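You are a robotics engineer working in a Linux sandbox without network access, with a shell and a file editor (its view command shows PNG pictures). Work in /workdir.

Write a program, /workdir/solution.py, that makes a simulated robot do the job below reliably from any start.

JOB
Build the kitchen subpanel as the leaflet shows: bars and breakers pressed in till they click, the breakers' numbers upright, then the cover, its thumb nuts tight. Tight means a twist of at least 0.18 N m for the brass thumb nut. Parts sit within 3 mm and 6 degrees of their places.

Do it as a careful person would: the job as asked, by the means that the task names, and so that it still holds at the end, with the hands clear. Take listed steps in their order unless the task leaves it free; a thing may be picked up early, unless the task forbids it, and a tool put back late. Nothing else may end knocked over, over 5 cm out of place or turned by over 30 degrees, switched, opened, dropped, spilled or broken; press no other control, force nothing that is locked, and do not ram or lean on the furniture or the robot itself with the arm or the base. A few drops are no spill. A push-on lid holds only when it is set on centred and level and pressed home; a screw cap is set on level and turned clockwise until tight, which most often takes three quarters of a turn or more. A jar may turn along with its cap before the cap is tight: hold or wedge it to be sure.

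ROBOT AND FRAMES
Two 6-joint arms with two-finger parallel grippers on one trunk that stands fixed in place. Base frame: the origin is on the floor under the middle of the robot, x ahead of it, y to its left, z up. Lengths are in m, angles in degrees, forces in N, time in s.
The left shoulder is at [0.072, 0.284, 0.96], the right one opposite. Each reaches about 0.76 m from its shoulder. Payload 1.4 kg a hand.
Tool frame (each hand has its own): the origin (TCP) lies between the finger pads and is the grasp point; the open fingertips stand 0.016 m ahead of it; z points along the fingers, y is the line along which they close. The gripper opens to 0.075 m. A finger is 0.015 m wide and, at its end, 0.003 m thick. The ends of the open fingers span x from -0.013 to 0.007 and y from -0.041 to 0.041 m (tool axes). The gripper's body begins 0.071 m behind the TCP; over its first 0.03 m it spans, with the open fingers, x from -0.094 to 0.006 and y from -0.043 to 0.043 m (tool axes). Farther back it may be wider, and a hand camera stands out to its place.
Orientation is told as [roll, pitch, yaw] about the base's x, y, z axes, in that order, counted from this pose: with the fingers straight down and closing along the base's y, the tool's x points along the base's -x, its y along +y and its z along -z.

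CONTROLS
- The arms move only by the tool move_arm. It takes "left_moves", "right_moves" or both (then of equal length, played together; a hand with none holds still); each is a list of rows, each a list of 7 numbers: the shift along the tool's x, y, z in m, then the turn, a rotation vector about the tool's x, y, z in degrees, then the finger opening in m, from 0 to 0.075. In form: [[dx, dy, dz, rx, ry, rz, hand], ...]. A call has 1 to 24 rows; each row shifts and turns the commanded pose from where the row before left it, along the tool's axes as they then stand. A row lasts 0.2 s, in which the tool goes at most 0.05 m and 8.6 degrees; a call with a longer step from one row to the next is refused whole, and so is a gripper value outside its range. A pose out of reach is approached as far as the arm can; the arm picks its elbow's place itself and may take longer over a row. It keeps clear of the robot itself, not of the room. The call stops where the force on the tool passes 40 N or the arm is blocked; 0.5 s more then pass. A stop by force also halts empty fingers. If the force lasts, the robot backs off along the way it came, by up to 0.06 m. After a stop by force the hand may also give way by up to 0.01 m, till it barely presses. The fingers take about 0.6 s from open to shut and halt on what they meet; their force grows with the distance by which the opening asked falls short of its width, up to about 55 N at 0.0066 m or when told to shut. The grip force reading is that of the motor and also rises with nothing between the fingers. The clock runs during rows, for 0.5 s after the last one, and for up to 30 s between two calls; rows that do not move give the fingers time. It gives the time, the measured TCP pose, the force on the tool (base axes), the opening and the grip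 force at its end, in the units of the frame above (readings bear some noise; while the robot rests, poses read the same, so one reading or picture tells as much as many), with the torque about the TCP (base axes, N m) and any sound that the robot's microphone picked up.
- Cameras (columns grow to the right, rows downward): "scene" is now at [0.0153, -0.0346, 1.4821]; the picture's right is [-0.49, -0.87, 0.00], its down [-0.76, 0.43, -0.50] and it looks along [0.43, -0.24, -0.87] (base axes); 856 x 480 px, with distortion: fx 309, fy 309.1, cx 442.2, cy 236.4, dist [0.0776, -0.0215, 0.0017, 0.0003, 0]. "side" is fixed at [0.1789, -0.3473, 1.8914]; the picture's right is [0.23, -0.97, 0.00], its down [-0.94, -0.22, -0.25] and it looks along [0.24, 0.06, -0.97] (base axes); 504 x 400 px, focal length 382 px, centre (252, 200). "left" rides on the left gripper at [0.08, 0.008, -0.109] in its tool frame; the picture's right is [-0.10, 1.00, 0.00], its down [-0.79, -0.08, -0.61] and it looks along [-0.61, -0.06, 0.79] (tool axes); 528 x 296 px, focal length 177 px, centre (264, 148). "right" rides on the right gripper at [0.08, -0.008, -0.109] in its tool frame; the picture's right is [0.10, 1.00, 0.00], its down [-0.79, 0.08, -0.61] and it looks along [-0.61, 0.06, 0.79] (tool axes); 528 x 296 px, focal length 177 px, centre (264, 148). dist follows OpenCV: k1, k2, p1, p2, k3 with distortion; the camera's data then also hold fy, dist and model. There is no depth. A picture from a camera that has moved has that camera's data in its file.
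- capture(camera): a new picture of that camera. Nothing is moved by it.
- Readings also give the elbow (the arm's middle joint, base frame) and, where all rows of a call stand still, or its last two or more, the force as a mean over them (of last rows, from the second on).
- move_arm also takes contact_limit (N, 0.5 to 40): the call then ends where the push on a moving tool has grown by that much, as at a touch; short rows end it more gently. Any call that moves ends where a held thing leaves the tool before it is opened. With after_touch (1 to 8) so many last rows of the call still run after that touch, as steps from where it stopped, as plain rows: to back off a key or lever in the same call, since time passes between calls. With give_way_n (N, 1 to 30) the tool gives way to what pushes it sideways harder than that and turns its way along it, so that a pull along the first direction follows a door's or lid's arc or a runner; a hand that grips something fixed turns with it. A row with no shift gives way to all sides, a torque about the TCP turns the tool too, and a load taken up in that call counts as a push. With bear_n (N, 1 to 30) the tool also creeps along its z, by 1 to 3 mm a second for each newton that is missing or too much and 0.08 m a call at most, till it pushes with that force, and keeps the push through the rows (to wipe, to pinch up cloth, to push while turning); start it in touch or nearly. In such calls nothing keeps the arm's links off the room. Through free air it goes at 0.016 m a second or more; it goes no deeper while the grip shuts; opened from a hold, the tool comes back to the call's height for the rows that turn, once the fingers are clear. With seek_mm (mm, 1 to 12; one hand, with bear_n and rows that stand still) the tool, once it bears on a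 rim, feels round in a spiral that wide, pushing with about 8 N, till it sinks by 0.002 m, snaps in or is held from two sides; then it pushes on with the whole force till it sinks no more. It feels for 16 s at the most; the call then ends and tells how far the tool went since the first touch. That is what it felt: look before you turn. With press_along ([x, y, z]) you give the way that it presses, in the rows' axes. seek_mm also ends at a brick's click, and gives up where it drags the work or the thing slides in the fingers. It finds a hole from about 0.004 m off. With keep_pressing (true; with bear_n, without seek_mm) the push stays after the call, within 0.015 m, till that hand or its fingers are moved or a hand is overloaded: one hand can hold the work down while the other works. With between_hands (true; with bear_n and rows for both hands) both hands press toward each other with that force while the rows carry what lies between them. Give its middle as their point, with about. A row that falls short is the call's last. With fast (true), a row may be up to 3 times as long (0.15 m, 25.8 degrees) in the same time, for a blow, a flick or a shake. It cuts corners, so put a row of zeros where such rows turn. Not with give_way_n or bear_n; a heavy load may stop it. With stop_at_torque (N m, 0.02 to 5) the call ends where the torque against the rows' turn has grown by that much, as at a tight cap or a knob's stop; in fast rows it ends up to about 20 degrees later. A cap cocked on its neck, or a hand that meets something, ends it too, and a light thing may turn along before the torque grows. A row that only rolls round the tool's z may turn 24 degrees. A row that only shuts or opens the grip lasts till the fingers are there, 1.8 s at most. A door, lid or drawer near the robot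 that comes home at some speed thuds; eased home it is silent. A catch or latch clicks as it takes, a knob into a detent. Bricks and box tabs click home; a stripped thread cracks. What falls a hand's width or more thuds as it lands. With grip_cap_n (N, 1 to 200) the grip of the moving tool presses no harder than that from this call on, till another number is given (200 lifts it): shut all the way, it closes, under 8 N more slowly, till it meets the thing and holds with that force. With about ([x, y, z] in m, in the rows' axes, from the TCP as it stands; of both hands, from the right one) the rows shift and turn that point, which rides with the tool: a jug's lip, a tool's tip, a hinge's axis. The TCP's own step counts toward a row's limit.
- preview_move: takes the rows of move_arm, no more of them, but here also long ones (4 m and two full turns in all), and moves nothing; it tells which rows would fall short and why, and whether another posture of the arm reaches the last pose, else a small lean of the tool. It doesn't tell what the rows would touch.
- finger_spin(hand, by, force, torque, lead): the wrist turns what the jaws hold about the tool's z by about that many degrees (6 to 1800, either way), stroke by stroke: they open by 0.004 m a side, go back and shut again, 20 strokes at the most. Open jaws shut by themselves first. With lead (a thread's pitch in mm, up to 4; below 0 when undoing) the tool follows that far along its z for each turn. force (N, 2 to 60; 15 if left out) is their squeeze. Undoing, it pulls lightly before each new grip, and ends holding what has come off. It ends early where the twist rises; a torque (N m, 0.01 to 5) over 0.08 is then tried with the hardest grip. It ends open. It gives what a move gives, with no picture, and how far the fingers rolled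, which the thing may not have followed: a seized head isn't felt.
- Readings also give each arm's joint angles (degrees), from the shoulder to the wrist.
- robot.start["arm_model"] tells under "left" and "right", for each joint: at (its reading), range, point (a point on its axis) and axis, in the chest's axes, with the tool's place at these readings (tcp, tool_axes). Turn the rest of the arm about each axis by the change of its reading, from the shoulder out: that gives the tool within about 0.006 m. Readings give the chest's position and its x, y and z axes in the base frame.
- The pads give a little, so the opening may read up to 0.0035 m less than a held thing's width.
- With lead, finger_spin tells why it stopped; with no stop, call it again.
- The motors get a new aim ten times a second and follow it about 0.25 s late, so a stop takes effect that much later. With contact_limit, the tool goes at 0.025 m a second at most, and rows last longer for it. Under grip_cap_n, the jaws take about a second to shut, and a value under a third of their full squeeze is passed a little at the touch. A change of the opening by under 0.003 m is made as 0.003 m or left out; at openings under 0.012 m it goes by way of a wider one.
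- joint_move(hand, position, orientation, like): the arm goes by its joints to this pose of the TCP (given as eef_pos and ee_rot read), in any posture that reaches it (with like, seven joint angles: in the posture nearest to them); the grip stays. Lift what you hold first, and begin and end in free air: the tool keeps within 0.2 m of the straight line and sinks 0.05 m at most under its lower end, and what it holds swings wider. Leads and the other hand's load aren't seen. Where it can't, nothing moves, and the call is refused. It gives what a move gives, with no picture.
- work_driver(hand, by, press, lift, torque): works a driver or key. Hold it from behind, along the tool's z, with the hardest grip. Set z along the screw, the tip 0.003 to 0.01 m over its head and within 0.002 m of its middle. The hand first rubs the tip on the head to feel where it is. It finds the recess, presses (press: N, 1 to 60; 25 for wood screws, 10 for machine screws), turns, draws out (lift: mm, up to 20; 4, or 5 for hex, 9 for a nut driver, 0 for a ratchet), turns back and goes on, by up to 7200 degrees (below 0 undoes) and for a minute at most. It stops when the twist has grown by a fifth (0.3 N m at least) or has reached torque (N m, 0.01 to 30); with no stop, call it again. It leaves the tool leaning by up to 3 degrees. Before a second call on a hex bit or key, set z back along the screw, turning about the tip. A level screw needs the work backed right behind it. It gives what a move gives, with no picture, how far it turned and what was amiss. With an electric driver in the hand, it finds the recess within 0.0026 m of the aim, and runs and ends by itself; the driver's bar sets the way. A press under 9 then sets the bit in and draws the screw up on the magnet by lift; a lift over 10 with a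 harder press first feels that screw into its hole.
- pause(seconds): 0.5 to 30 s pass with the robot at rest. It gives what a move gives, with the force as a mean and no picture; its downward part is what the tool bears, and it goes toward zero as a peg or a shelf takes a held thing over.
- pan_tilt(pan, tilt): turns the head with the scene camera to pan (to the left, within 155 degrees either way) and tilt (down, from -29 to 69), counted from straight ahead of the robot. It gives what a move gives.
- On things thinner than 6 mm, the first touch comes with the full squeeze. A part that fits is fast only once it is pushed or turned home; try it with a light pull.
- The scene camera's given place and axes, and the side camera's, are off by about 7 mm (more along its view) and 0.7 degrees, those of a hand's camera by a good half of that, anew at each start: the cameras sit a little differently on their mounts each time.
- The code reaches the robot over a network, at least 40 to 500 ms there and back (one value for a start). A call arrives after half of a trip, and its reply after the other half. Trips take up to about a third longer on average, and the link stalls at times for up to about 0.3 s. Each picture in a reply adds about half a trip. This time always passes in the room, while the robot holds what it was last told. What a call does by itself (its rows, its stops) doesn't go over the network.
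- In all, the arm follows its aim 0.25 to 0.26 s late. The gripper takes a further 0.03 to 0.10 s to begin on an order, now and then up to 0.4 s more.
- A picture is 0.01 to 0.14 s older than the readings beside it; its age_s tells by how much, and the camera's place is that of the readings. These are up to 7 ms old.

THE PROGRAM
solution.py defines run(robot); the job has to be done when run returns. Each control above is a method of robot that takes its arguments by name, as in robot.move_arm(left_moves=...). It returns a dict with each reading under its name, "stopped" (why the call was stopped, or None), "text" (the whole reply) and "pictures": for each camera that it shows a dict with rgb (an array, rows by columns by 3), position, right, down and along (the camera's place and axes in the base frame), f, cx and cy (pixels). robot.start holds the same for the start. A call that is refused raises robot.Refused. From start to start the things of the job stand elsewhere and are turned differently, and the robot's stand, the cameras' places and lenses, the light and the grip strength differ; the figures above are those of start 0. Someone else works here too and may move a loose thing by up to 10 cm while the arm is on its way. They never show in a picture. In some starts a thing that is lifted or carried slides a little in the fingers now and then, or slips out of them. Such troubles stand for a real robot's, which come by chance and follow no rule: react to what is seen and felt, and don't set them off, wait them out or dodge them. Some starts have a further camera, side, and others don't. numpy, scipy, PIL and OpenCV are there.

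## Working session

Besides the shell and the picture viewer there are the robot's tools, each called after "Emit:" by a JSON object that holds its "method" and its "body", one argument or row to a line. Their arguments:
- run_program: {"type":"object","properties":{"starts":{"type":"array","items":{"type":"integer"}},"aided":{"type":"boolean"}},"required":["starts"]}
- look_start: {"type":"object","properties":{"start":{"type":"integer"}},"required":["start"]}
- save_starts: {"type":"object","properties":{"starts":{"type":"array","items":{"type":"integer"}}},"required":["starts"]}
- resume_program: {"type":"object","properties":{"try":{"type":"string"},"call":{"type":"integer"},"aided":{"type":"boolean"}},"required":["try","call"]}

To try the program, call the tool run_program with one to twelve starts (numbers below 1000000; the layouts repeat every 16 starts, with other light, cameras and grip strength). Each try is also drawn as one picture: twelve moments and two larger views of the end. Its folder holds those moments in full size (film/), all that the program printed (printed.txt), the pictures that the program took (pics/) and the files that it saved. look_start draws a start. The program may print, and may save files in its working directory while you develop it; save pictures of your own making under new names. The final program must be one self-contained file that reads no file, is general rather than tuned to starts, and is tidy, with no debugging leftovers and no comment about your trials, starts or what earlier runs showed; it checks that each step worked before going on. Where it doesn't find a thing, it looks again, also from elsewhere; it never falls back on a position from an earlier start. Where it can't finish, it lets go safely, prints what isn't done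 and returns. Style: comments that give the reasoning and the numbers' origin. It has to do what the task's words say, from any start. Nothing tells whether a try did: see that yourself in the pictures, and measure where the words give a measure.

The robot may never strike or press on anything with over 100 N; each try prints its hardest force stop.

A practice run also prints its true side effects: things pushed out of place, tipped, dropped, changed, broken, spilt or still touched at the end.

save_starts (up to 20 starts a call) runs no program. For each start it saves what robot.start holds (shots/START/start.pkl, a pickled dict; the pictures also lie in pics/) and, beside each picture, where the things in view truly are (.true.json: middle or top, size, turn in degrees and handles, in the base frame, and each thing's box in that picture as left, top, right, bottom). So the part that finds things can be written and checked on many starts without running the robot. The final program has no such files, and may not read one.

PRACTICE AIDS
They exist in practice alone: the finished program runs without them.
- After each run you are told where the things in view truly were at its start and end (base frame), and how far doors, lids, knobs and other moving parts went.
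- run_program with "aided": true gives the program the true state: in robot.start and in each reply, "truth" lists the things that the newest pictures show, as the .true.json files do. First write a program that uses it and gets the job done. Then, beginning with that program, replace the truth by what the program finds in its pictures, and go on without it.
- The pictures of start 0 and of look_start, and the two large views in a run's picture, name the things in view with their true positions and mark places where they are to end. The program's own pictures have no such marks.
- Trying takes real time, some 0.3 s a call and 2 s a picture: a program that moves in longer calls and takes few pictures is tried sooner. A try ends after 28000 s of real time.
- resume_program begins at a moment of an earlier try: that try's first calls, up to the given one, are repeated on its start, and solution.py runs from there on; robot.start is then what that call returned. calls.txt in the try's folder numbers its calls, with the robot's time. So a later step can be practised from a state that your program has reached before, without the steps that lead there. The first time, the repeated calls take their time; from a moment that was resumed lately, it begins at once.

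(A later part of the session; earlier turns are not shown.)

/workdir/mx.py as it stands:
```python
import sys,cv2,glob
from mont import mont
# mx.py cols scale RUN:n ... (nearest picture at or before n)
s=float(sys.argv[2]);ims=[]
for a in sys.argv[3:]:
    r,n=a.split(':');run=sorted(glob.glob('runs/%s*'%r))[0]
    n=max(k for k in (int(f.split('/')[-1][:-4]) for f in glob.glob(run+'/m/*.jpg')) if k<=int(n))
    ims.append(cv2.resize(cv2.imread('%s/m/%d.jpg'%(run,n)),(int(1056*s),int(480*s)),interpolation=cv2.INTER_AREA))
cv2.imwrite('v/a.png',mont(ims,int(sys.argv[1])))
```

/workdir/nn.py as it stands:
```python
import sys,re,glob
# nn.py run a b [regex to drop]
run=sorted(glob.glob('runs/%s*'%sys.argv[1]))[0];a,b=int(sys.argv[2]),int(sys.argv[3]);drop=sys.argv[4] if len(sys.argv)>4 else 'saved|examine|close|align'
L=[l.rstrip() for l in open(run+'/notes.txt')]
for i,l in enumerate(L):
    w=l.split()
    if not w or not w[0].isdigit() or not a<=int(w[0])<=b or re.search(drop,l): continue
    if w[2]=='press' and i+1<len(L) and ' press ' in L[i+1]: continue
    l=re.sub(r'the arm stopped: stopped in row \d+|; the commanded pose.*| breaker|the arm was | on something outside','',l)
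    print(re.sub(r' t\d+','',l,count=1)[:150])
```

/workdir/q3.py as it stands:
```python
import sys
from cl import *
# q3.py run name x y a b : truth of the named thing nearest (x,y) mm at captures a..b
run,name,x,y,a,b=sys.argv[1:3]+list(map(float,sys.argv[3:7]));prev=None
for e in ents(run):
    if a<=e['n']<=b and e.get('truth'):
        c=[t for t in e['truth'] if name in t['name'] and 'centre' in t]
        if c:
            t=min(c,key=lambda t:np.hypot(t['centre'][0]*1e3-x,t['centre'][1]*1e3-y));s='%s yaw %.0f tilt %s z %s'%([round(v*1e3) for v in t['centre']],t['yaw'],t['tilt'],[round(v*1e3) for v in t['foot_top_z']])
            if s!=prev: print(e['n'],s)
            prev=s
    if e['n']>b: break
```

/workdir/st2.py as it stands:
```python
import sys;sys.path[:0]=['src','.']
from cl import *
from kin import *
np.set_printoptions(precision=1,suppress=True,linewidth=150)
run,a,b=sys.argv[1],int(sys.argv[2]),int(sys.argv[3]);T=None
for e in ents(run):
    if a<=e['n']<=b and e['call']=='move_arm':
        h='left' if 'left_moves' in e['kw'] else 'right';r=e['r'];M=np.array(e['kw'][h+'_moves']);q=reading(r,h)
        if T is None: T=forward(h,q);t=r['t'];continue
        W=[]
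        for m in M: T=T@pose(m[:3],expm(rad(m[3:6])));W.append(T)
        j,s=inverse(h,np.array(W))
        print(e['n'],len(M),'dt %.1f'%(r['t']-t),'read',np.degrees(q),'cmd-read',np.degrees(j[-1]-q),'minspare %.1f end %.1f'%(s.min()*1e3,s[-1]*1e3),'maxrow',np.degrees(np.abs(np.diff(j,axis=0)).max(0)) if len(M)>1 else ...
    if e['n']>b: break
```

View /workdir/v/a.png

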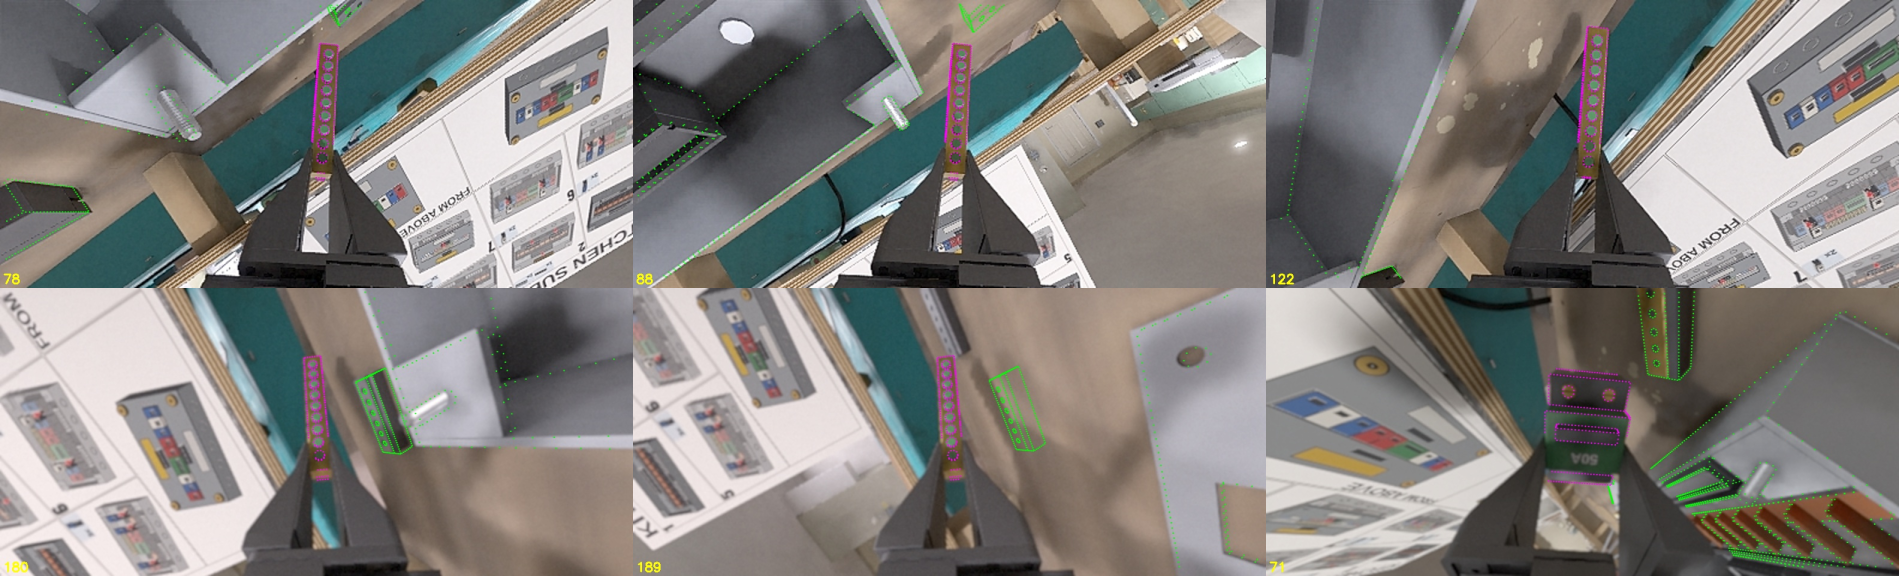

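```bash
cd /workdir && cat drs.py | head -30; python drs.py 044_start72 044_start67 044_start73 044_start89 044_start105 | cut -c1-170; python nn.py 044_start72 295 345 'saved|next' | cut -c1-170
```

```text
import sys,glob,re;sys.path[:0]=['src','.']
from cl import ents
from kin import *
np.set_printoptions(precision=2,suppress=True)
for run in sorted(sum([glob.glob('runs/%s*'%p) for p in sys.argv[1:]],[])):
    L=[l.split() for l in open(run+'/notes.txt')];D=[]
    for i,w in enumerate(L):
        if len(w)>2 and w[2]=='drag':
            nx=next((int(v[0]) for v in L[i+1:] if len(v)>2 and v[2] in('saved',)),99999)
            nums=[float(x) for x in re.findall(r'-?\d+',' '.join(w).split('[',1)[1])];D.append((int(w[0]),nx,w[3],w[6],nums))
    if not D: continue
    E=list(ents(run[5:]));out=[]
    for a,b,name,hand,(x,y,dx,dy) in D:
        es=[e for e in E if a<e['n']<=b]
        k=next((k for k,e in enumerate(es) if e['call']=='move_arm' and len(e['kw'].get(hand+'_moves',[]))>0 and k>3 and es[k-1]['call']=='move_arm' and e['r'][hand+'_eef_pos'][2]<.82 and np.hypot(*(np.array(e['r'][hand+'_eef_pos'])-es[k-1]['r'][hand+'_eef_pos'])[:2])>.7e-3*np.hypot(dx,dy) and es[k-1]['r'][hand+'_eef_pos'][2]<.80),None)
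        if k is None: continue
        def near(es,p):
            for e in es:
                if e['call']=='capture' and e.get('truth'):
                    c=[np.array(t['centre']) for t in e['truth'] if name in t['name'] and 'centre' in t]
                    c=[v for v in c if np.hypot(*(v[:2]-p))<.06+ (0 if es is not post else np.hypot(dx,dy)/2e3)]
                    if c: return min(c,key=lambda v:np.hypot(*(v[:2]-p)))
        post=[e for e in E if e['n']>es[k]['n']][:60];A=near(es[:k][::-1],np.array([x,y])/1e3+[.012,.0]);
        if A is None: continue
        B=near(post,A[:2]+np.array([dx,dy])/2e3)
        if B is None: continue
        g=-tool_pose(es[k-1]['r'],hand)[2,:3];fr=(B-A)[:2]@[dx,dy]*1e3/(dx*dx+dy*dy)
        out.append('%d %s g(%.1f %.1f %.1f) L%.0f f%.1f'%(a,name[:3],*g,np.hypot(dx,dy),fr))
    print(run[5:],'; '.join(out))
044_start105 41 whi g(0.1 0.8 0.6) L75 f0.5; 60 red g(-0.0 -0.5 0.9) L105 f1.0
044_start67 644 neu g(0.1 0.7 0.7) L105 f0.0; 668 neu g(0.0 0.7 0.7) L105 f0.0; 699 neu g(0.0 -0.7 0.7) L105 f0.0; 744 neu g(0.0 0.7 0.7) L105 f0.0
044_start72 301 neu g(0.0 -0.8 0.6) L105 f0.0; 313 neu g(0.0 -0.8 0.7) L105 f0.0; 332 neu g(0.0 -0.8 0.6) L90 f0.0; 343 neu g(0.1 -0.8 0.6) L90 f0.0; 355 neu g(0.0 -0.8 0
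044_start73 39 whi g(-0.0 -0.5 0.8) L60 f1.1; 49 red g(0.0 0.5 0.8) L60 f1.0; 61 red g(0.1 0.7 0.7) L60 f1.1
044_start89 39 whi g(0.0 0.8 0.6) L60 f0.7; 58 red g(0.2 -0.5 0.9) L105 f1.0
296 landed [0.8 0.1 -1.1 0.1 -1.7 1.0]
299 press 21.8 [2 -0 -24] [0.2 0.1] [22 23 17 22 24] None snap
301 pull neutral bar 2.5 0 0
301 drag neutral bar 0.4 right [749 -260] [-53 -91]
305 examine neutral bar [0.49 0.57 0.29 0.55 0.20 0.12 0.20 0.49 0.10] [0.68 0.48 0.25 0.50 0.42 0.43 0.59 0.68 0.22] [1096] 7 True [0 3 2 0 -1 180] l
305 close  145 0.68 [0.7 -0.3 -2.7] [0.4 0.3 -0.5]
313 examine neutral bar [-1.37 0.56 0.59 -0.07 -1.26 -1.30 0.96 0.11 0.09 -0.25 -0.25 -0.33] [0.03 0.32 0.50 0.18 0.03 0.03 0.37 0.30 0.22 0.26 0.15 0
313 pull neutral bar 3.0 1 0
313 drag neutral bar 0.5 right [755 -275] [-53 -91]
316 examine neutral bar [0.54 0.60 0.42 0.41 0.14 0.39 0.12 0.07 0.54] [0.56 0.73 0.38 0.38 0.32 0.37 0.39 0.58 0.56] [1538] 1 True [0 15 3 0 8 -180] 
316 close  0 0.00 [0.0 0.0 0.0] [1.0 0.9 -1.4]
316 examine blue [-1.30 0.35 0.13 0.31 -1.26 0.28 0.26 0.31] [0.01 0.18 0.17 0.22 0.02 0.14 0.14 0.22] [8211] 1 False [-34 -26 -8 3 -3 -90] lead 0.03
323 examine neutral bar [-1.36 -1.27 -1.32] [0.03 0.03 0.02] [1242] 0 False [0 -1 -1 0 0 0] lead 0.15
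332 find neutral bar True 4 [159 -232 7 111 29 -111]
332 pull neutral bar 2.7 2 0
332 drag neutral bar 0.4 right [745 -267] [-45 -78]
336 examine neutral bar [0.48 0.30 0.30 0.30 0.04 0.48 0.03 0.47 -0.06] [0.75 0.39 0.34 0.39 0.46 0.75 0.47 0.59 0.57] [1142] 5 True [0 1 1 1 -0 -0] l
336 close  61 0.87 [1.1 0.5 -1.8] [0.7 0.6 -1.0]
336 examine blue [-1.40 0.22 0.12 -1.42 0.22 0.00] [0.01 0.14 0.13 0.01 0.15 0.11] [4170] 4 False [-17 -26 -15 -37 -37 84] lead 0.01
343 examine neutral bar [-1.35 0.34 0.33 0.47 0.05 -1.27 -1.32 0.84 -0.03 0.04 0.95 0.24 0.96 -0.18 0.58] [0.04 0.42 0.42 0.22 0.32 0.02 0.02 0.57 0.5
343 pull neutral bar 2.6 3 0
343 drag neutral bar 0.4 right [752 -268] [-45 -78]
```

```bash
cd /workdir && python st2.py 044_start72 305 313 | cut -c1-220; python st2.py 044_start72 336 343 | cut -c1-220; python q3.py 044_start72 neutral 757 -113 76 600 | head -30; python mx.py 3 0.6 044_start72:305 044_start72:313 044_start72:336 044_start72:343 044_start67:648 044_start67:703
```

```text
307 2 dt 1.3 read [   2.6   70.2  -25.1  -93.7  -14.  -101.7] cmd-read [-0.  -0.1  0.1  0.3  0.   0. ] minspare 50.7 end 50.7 maxrow [0. 0. 0. 0. 0. 0.]
308 2 dt 1.2 read [   2.7   70.2  -25.2  -93.1  -14.  -101.7] cmd-read [-0.   0.   0.2 -0.3  0.   0. ] minspare 50.7 end 50.7 maxrow [0. 0. 0. 0. 0. 0.]
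309 8 dt 2.4 read [   2.7   70.3  -24.9  -93.4  -14.1 -101.8] cmd-read [ 0.1  1.8  1.2  4.2 -0.3  0.6] minspare 51.2 end 53.3 maxrow [0.  0.3 0.2 0.7 0.1 0.1]
310 13 dt 3.4 read [  -7.6   61.    -2.6 -106.1   -7.3  -94.5] cmd-read [-0.8 -0.   1.4  3.6 -0.4  0.5] minspare 59.9 end 106.9 maxrow [0.9 1.  2.1 1.3 0.6 0.6]
311 1 dt 1.0 read [  -7.6   60.9   -2.5 -106.3   -7.4  -94.6] cmd-read [ 0.1 -0.5  0.7  0.2 -0.4 -0.1] minspare 104.9 end 104.9 maxrow 
312 3 dt 1.3 read [  -6.7   50.4    6.6 -105.4   -7.9  -95.2] cmd-read [ 0.2 -1.7  0.5  0.3 -0.5 -0.4] minspare 107.3 end 130.5 maxrow [0.3 3.9 4.1 0.9 0.2 0.2]
338 3 dt 1.4 read [ -1.6  71.3 -26.9 -94.2   0.6 -89. ] cmd-read [-0.  -0.   0.1 -0.  -0.  -0. ] minspare 47.2 end 47.2 maxrow [0.  0.3 0.  0.  0.  0. ]
339 10 dt 2.7 read [ -1.6  71.6 -26.7 -94.6   0.6 -89. ] cmd-read [ 0.1  2.6  1.8  5.7 -1.3  1.3] minspare 47.7 end 51.0 maxrow [0.  0.4 0.2 0.7 0.2 0.2]
340 12 dt 3.3 read [ -10.1   64.7   -9.2 -103.1    8.3  -82.7] cmd-read [-1.6  0.2  1.9  6.2 -4.1  1.5] minspare 56.5 end 90.6 maxrow [0.8 0.8 1.7 0.9 0.6 0.5]
341 2 dt 1.1 read [ -10.    64.7   -9.2 -103.3    8.7  -82.9] cmd-read [-0.1 -0.4  0.6  0.1 -0.8  0.3] minspare 87.1 end 87.1 maxrow [0.8 0.3 0.7 3.2 1.8 0.7]
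342 3 dt 1.4 read [ -10.5   54.2    0.1 -102.3    9.1  -82.5] cmd-read [-0.1 -1.8  1.  -0.8  0.1  0.3] minspare 89.7 end 113.3 maxrow [0.3 3.9 4.5 1.2 0.2 0.2]
79 [757, -113, 737] yaw -71 tilt 90 z [730, 744]
99 [754, -147, 737] yaw -69 tilt 90 z [730, 744]
142 [753, -282, 737] yaw -61 tilt 90 z [730, 744]
313 [751, -286, 737] yaw -61 tilt 90 z [730, 744]
323 [750, -287, 737] yaw -61 tilt 90 z [730, 744]
343 [750, -288, 737] yaw -61 tilt 90 z [730, 744]
365 [749, -290, 737] yaw -60 tilt 90 z [730, 744]
387 [749, -291, 737] yaw -60 tilt 90 z [730, 744]
408 [749, -293, 737] yaw -60 tilt 90 z [730, 744]
419 [748, -294, 737] yaw -60 tilt 90 z [730, 744]
430 [748, -295, 737] yaw -60 tilt 90 z [730, 744]
440 [748, -296, 737] yaw -60 tilt 90 z [730, 744]
452 [748, -297, 737] yaw -60 tilt 90 z [730, 744]
473 [747, -298, 737] yaw -60 tilt 90 z [730, 744]
498 [532, 8, 766] yaw -90 tilt 0 z [754, 778]
```

View /workdir/v/a.png

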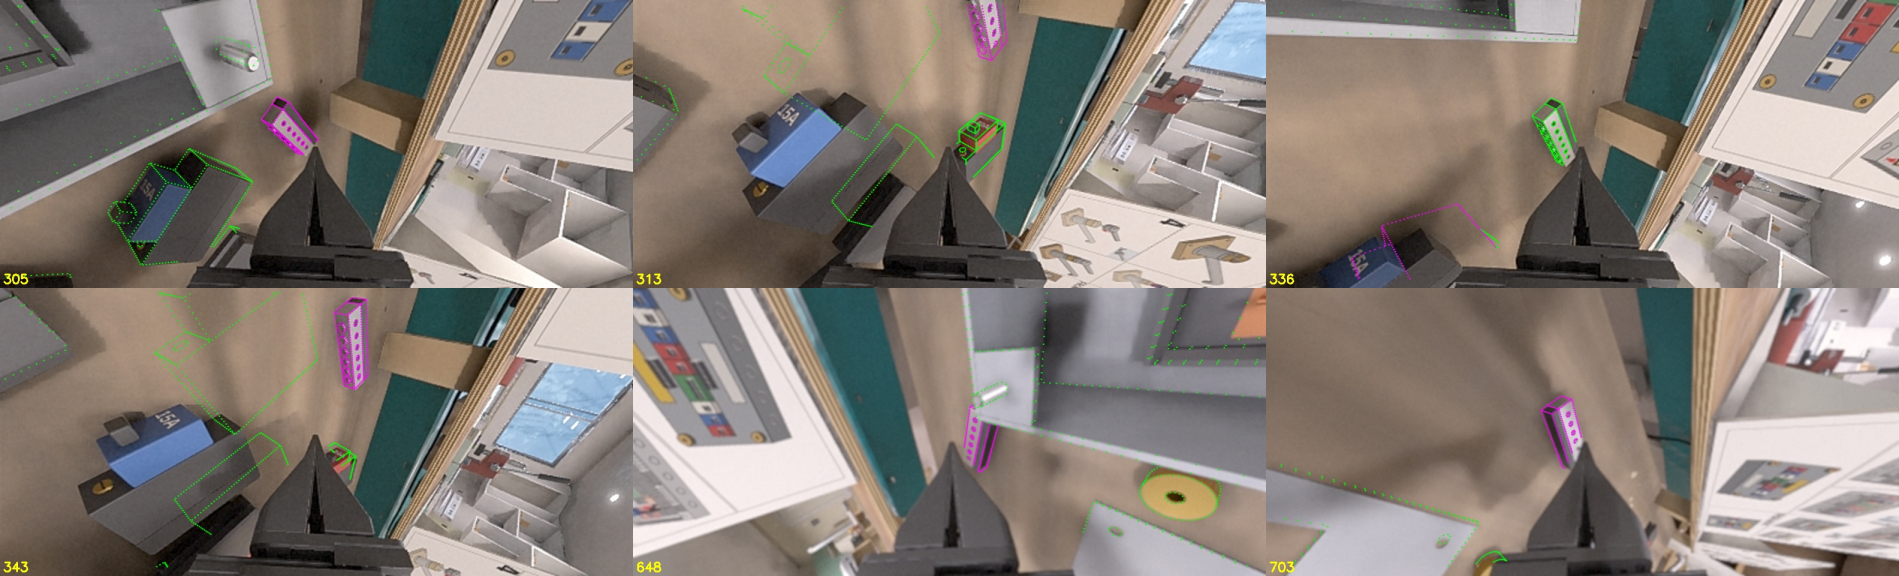

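```bash
cd /workdir && python drs.py 03 04 2>/dev/null | tr ';' '\n' | grep -E " (neu|gro|thu) " | cut -c1-80 | tr '\n' ';' | cut -c1-2500; echo; cat src/parts.py; cat sol_drag.py | head -50; cat src/hand.py | head -20
```

```text
from hand import *

# The box, measured in close pictures (mm). Its frame: middle of its foot, x away from the robot, y to the left.
PITCH, TRAY_FLOOR, POCKET_FLOOR, RIM, STUD_TIP = 25.4, 14, 24, 62, 78
STUDS = [(x, y) for x in (82, -82) for y in (132, -132)]
POCKETS = [(68, 0, 50), (-68, 58, 35), (-68, -58, 35)]  # middle, and half the length of its bar


def box_blocks():
    blocks = frame("steel", 100, 150, (0, RIM), 3)
    blocks += [block("floor", 97, 147, (0, 3)), block("black", 43, 131.6, (3, TRAY_FLOOR))]
    blocks += frame("black", 43, 131.6, (TRAY_FLOOR, 17.5), 4.4) + frame("black", 43, 131.6, (17.5, 20.3), 0.6)
    for x, y in STUDS:
        sx, sy = np.sign(x), np.sign(y)
        blocks += [block("steel", (67 * sx, 97 * sx), (117 * sy, 147 * sy), (RIM - 2, RIM)), disc("tin", x, y, 2.8, (RIM, STUD_TIP))]
    for x, y, half in POCKETS:
        xs, ys = (x - 10.8, x + 10.8), (y - half - 4, y + half + 4)
        blocks += [block("black", xs, ys, (3, POCKET_FLOOR))]
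        blocks += frame("black", xs, ys, (POCKET_FLOOR, 24.6), 3.3) + frame("black", xs, ys, (24.6, 27.5), 0.6)
    blocks += [block("copper", (3.8, 24.2), 125.4, (TRAY_FLOOR, TRAY_FLOOR + 0.3))]
    return blocks + [block("copper", 22.5, (y - 0.8, y + 0.8), (TRAY_FLOOR, 26.7)) for y in (np.arange(10) - 4.5) * PITCH]


BOX = Shape(box_blocks(), 0.004)
NOSE = 61  # the height of a breaker's coloured top


def breaker_blocks(paint, poles):
    """A breaker in its own frame: middle of its foot, x from the toggle towards the number."""
    half, toggle = poles * PITCH / 2 - 0.4, 5.3 + (poles - 1) * PITCH / 2
    return [block("body", 38, half, (0, 45)), block(paint, 20, half, (45, NOSE)), block("black", (-12.8, -5.6), toggle, (NOSE, 69))] + [
        disc("brass", -29, (k - (poles - 1) / 2) * PITCH, 3.5, (45, 45.5)) for k in range(poles)]


def bar_blocks(paint, screw, half):
    """A bar along y, with a screw on top and a hole across every 10 mm."""
    ys = np.arange(10 - half, half, 10)
    return [block("black", 7, half, (0, 7.8)), block(paint, 7, half, (7.8, 24))] + [disc(screw, 0, y, 3.4, (24, 26)) for y in ys] + [
        block("hole", 7.1, (y - 2.1, y + 2.1), (13.7, 17.9), 0) for y in ys]


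def cover_blocks():
    blocks = [block("steel", (22.3 * s, 100 * s), 150, (0, 2)) for s in (-1, 1)]
    blocks += [block("steel", 22.3, (128.7 * s, 150 * s), (0, 2)) for s in (-1, 1)]
    blocks += [block("body", (34.5 * s, 45.5 * s), 24.5, (2, 19.5)) for s in (-1, 1)]
    blocks += [block("yellow", (58, 88), 55, (2, 2.1)), block("white", (-88, -58), 55, (2, 2.1))]
    return blocks + [disc("bench", x, y, 3.8, (2, 2.1)) for x, y in STUDS]


def nut_blocks():
    return [disc("nut", 0, 0, 8, (0, 3.6)), disc("nut", 0, 0, 13, (3.6, 15)), disc("hole", 0, 0, 3.3, (15, 15.1))]
import sys,os,pickle,traceback
os.environ['OPENBLAS_NUM_THREADS']='1'
sys.path[:0]=['/workdir/src','/workdir']
from work import *
from tap import Tap
def tn(m):
    D.robot.capture(camera='scene')
    t=min(D.robot.truth,key=lambda t:np.linalg.norm(np.array(t['centre'])-m))
    return np.r_[np.array(t['centre'])*1e3,t['yaw'],t['tilt']]
def reach_for(cell, points):
    yaws, leans, rolls = rad(np.mgrid[-45:46:15, 0:71:7, -110:111:22].reshape(3, -1))
    options = []
    for arm in cell.arms:
        R = rot(2, np.arctan2(*(points.mean(0) - BASE[arm.hand])[1::-1]) + yaws) @ rot(1, -leans) @ rot(2, rolls) @ DOWN
        low = FINGERS[((R @ FINGERS[:, :3].T)[:, 2] - FINGERS[:, 3]).argmin(1)]
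        tips = low[:, :3] - low[:, 3:4] * R[:, 2]
        tools = pose(points[:, None] - (R @ tips[..., None])[..., 0], R)
        cost = strain(*arm.solve(tools)).max(0) + strain(*arm.solve(lookout(tools[0]))) / 4 + leans + 200 * (0.016 - tips[:, 2])
        ok = np.nonzero(np.isfinite(cost))[0]
        if len(ok):
            cost[ok] += crowding(hand_gap(up(tools[:, ok], 0.005).reshape(-1, 4, 4), 0.0, cell.solids()).reshape(-1, len(ok)).min(0))
        options.append((cost.min(), arm, tools[:, cost.argmin()], tips[cost.argmin()]))
    return min(options, key=lambda option: option[0])
def drag(cell,thing,p,d,force):
    """p: offset from the top's middle in the thing's frame, d: world shift"""
    def pts():
        P=apply(thing.T,thing.kind.middle+p);P[2]=BENCH+np.abs(thing.T[2,:3])@thing.kind.size
        return P+np.outer((0,.5,1),d)
    cost,arm,tools,tip=reach_for(cell,pts())
    if not np.isfinite(cost): return note('no reach')
    arm.grip(0);cell.travel(arm,arm.solve(lookout(tools[0]))[0])
    old=pts();look_closely(cell,arm,thing);tools=pose(pts()-old)@tools
    before=tn(thing.middle);T0=thing.T
    arm.settle(arm.over(tools[0],.008,tip),.002,tip,turn=.01)
    arm.push((0,0,-force),tip,arm.lower(tools[0],tip));a=arm.tool()
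    arm.line(*tools[1:],speed=.04,touch=True,bend=arm.bend(force*(.5*np.array(d)/np.linalg.norm(d)-(0,0,1)),tip))
    b=arm.tool();arm.relax();arm.line(up(arm.tool(),.02),lookout(arm.tool()))
    after=tn(thing.middle+np.array(d)*.7)
    note(thing.name,'F',force,'lever',fmt((old[0]-thing.middle)[:2]*1e3,0),'want',fmt(np.array(d[:2])*1e3,0),'tip',fmt(offset(a,b,tip)[:3]*1e3,0),'part',fmt(after-before,0),'lean %.0f a6 %.0f cost %.1f'%(np.degrees(np.arccos(-b[2,2])),np.degrees(arm.joints()[5]),cost))
    m=thing.middle;thing.T=pose(m+(after-before)[:3]*(1e-3,1e-3,0),rot(2,rad((after-before)[3])))@pose(-m)@T0
def run(robot):
    cv2.setNumThreads(1)
    D.robot=robot=Tap(robot)
    C=restore(robot,'029_start1',67)
    near=lambda x,y:min(C.things,key=lambda t:np.linalg.norm(t.middle[:2]-(x,y)))
    try:
        t=near(.669,-.238)
        for p,d,f in (((0,0,-.008),(-.05,0,0),3),((-.028,0,-.012),(0,-.04,0),3),((.028,0,-.012),(0,.04,0),3),((-.028,0,-.012),(0,-.03,0),1.5),((0,0,-.008),(-.03,-.03,0),5)): drag(C,t,np.array(p),d,f)
        t=near(.716,-.079)
        for p,d,f in (((0,0,-.004),(0,-.06,0),3),((0,0,-.004),(-.01,-.07,0),3)): drag(C,t,np.array(p),d,f)
from edges import *

# A finger from tip to root: z, its x span and its thickness (tool axes, m), measured in pictures of the gripper.
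FINGER = np.array([(16, -6, 5.5, 2.6), (5, -15.5, 6, 4.4), (-10, -29, 6, 7.8), (-25, -42, 6, 12.8), (-45, -62, 6, 22),
                   (-58, -80, 6, 29), (-72, -94, 6, 29)]) / 1000
# A finger's outline as its own camera sees it: up the inner edge, over the tip, down the outer edge (x, y from the pad, z).
OUTLINE = np.array([(-42.2, 1.8, -25), (-28.7, 0.8, -10), (-15.4, 0, 5), (-5.8, 0, 15), (4.4, 0.2, 16), (5.5, 2.5, 15.5),
                    (5.6, 4.3, 6), (4.6, 7.3, -8), (5.8, 12.6, -25)]) / 1000
EYE = np.array([0.08, 0, -0.109])  # about where a hand's camera sits


def mount(hand):
    """The hand camera's nominal pose in the tool frame."""
    s = 1 if hand == "right" else -1
    u, _, v = np.linalg.svd([[0.0975 * s, -0.787, -0.6093], [0.9952, 0.077 * s, 0.0597 * s], [0, -0.612, 0.7908]])
    return pose(EYE - (0, 0.008 * s, 0), u @ v)


def hide_gripper(cam, to_tool, width):
    """Marks the pixels that the gripper covers in its own camera's picture."""
```

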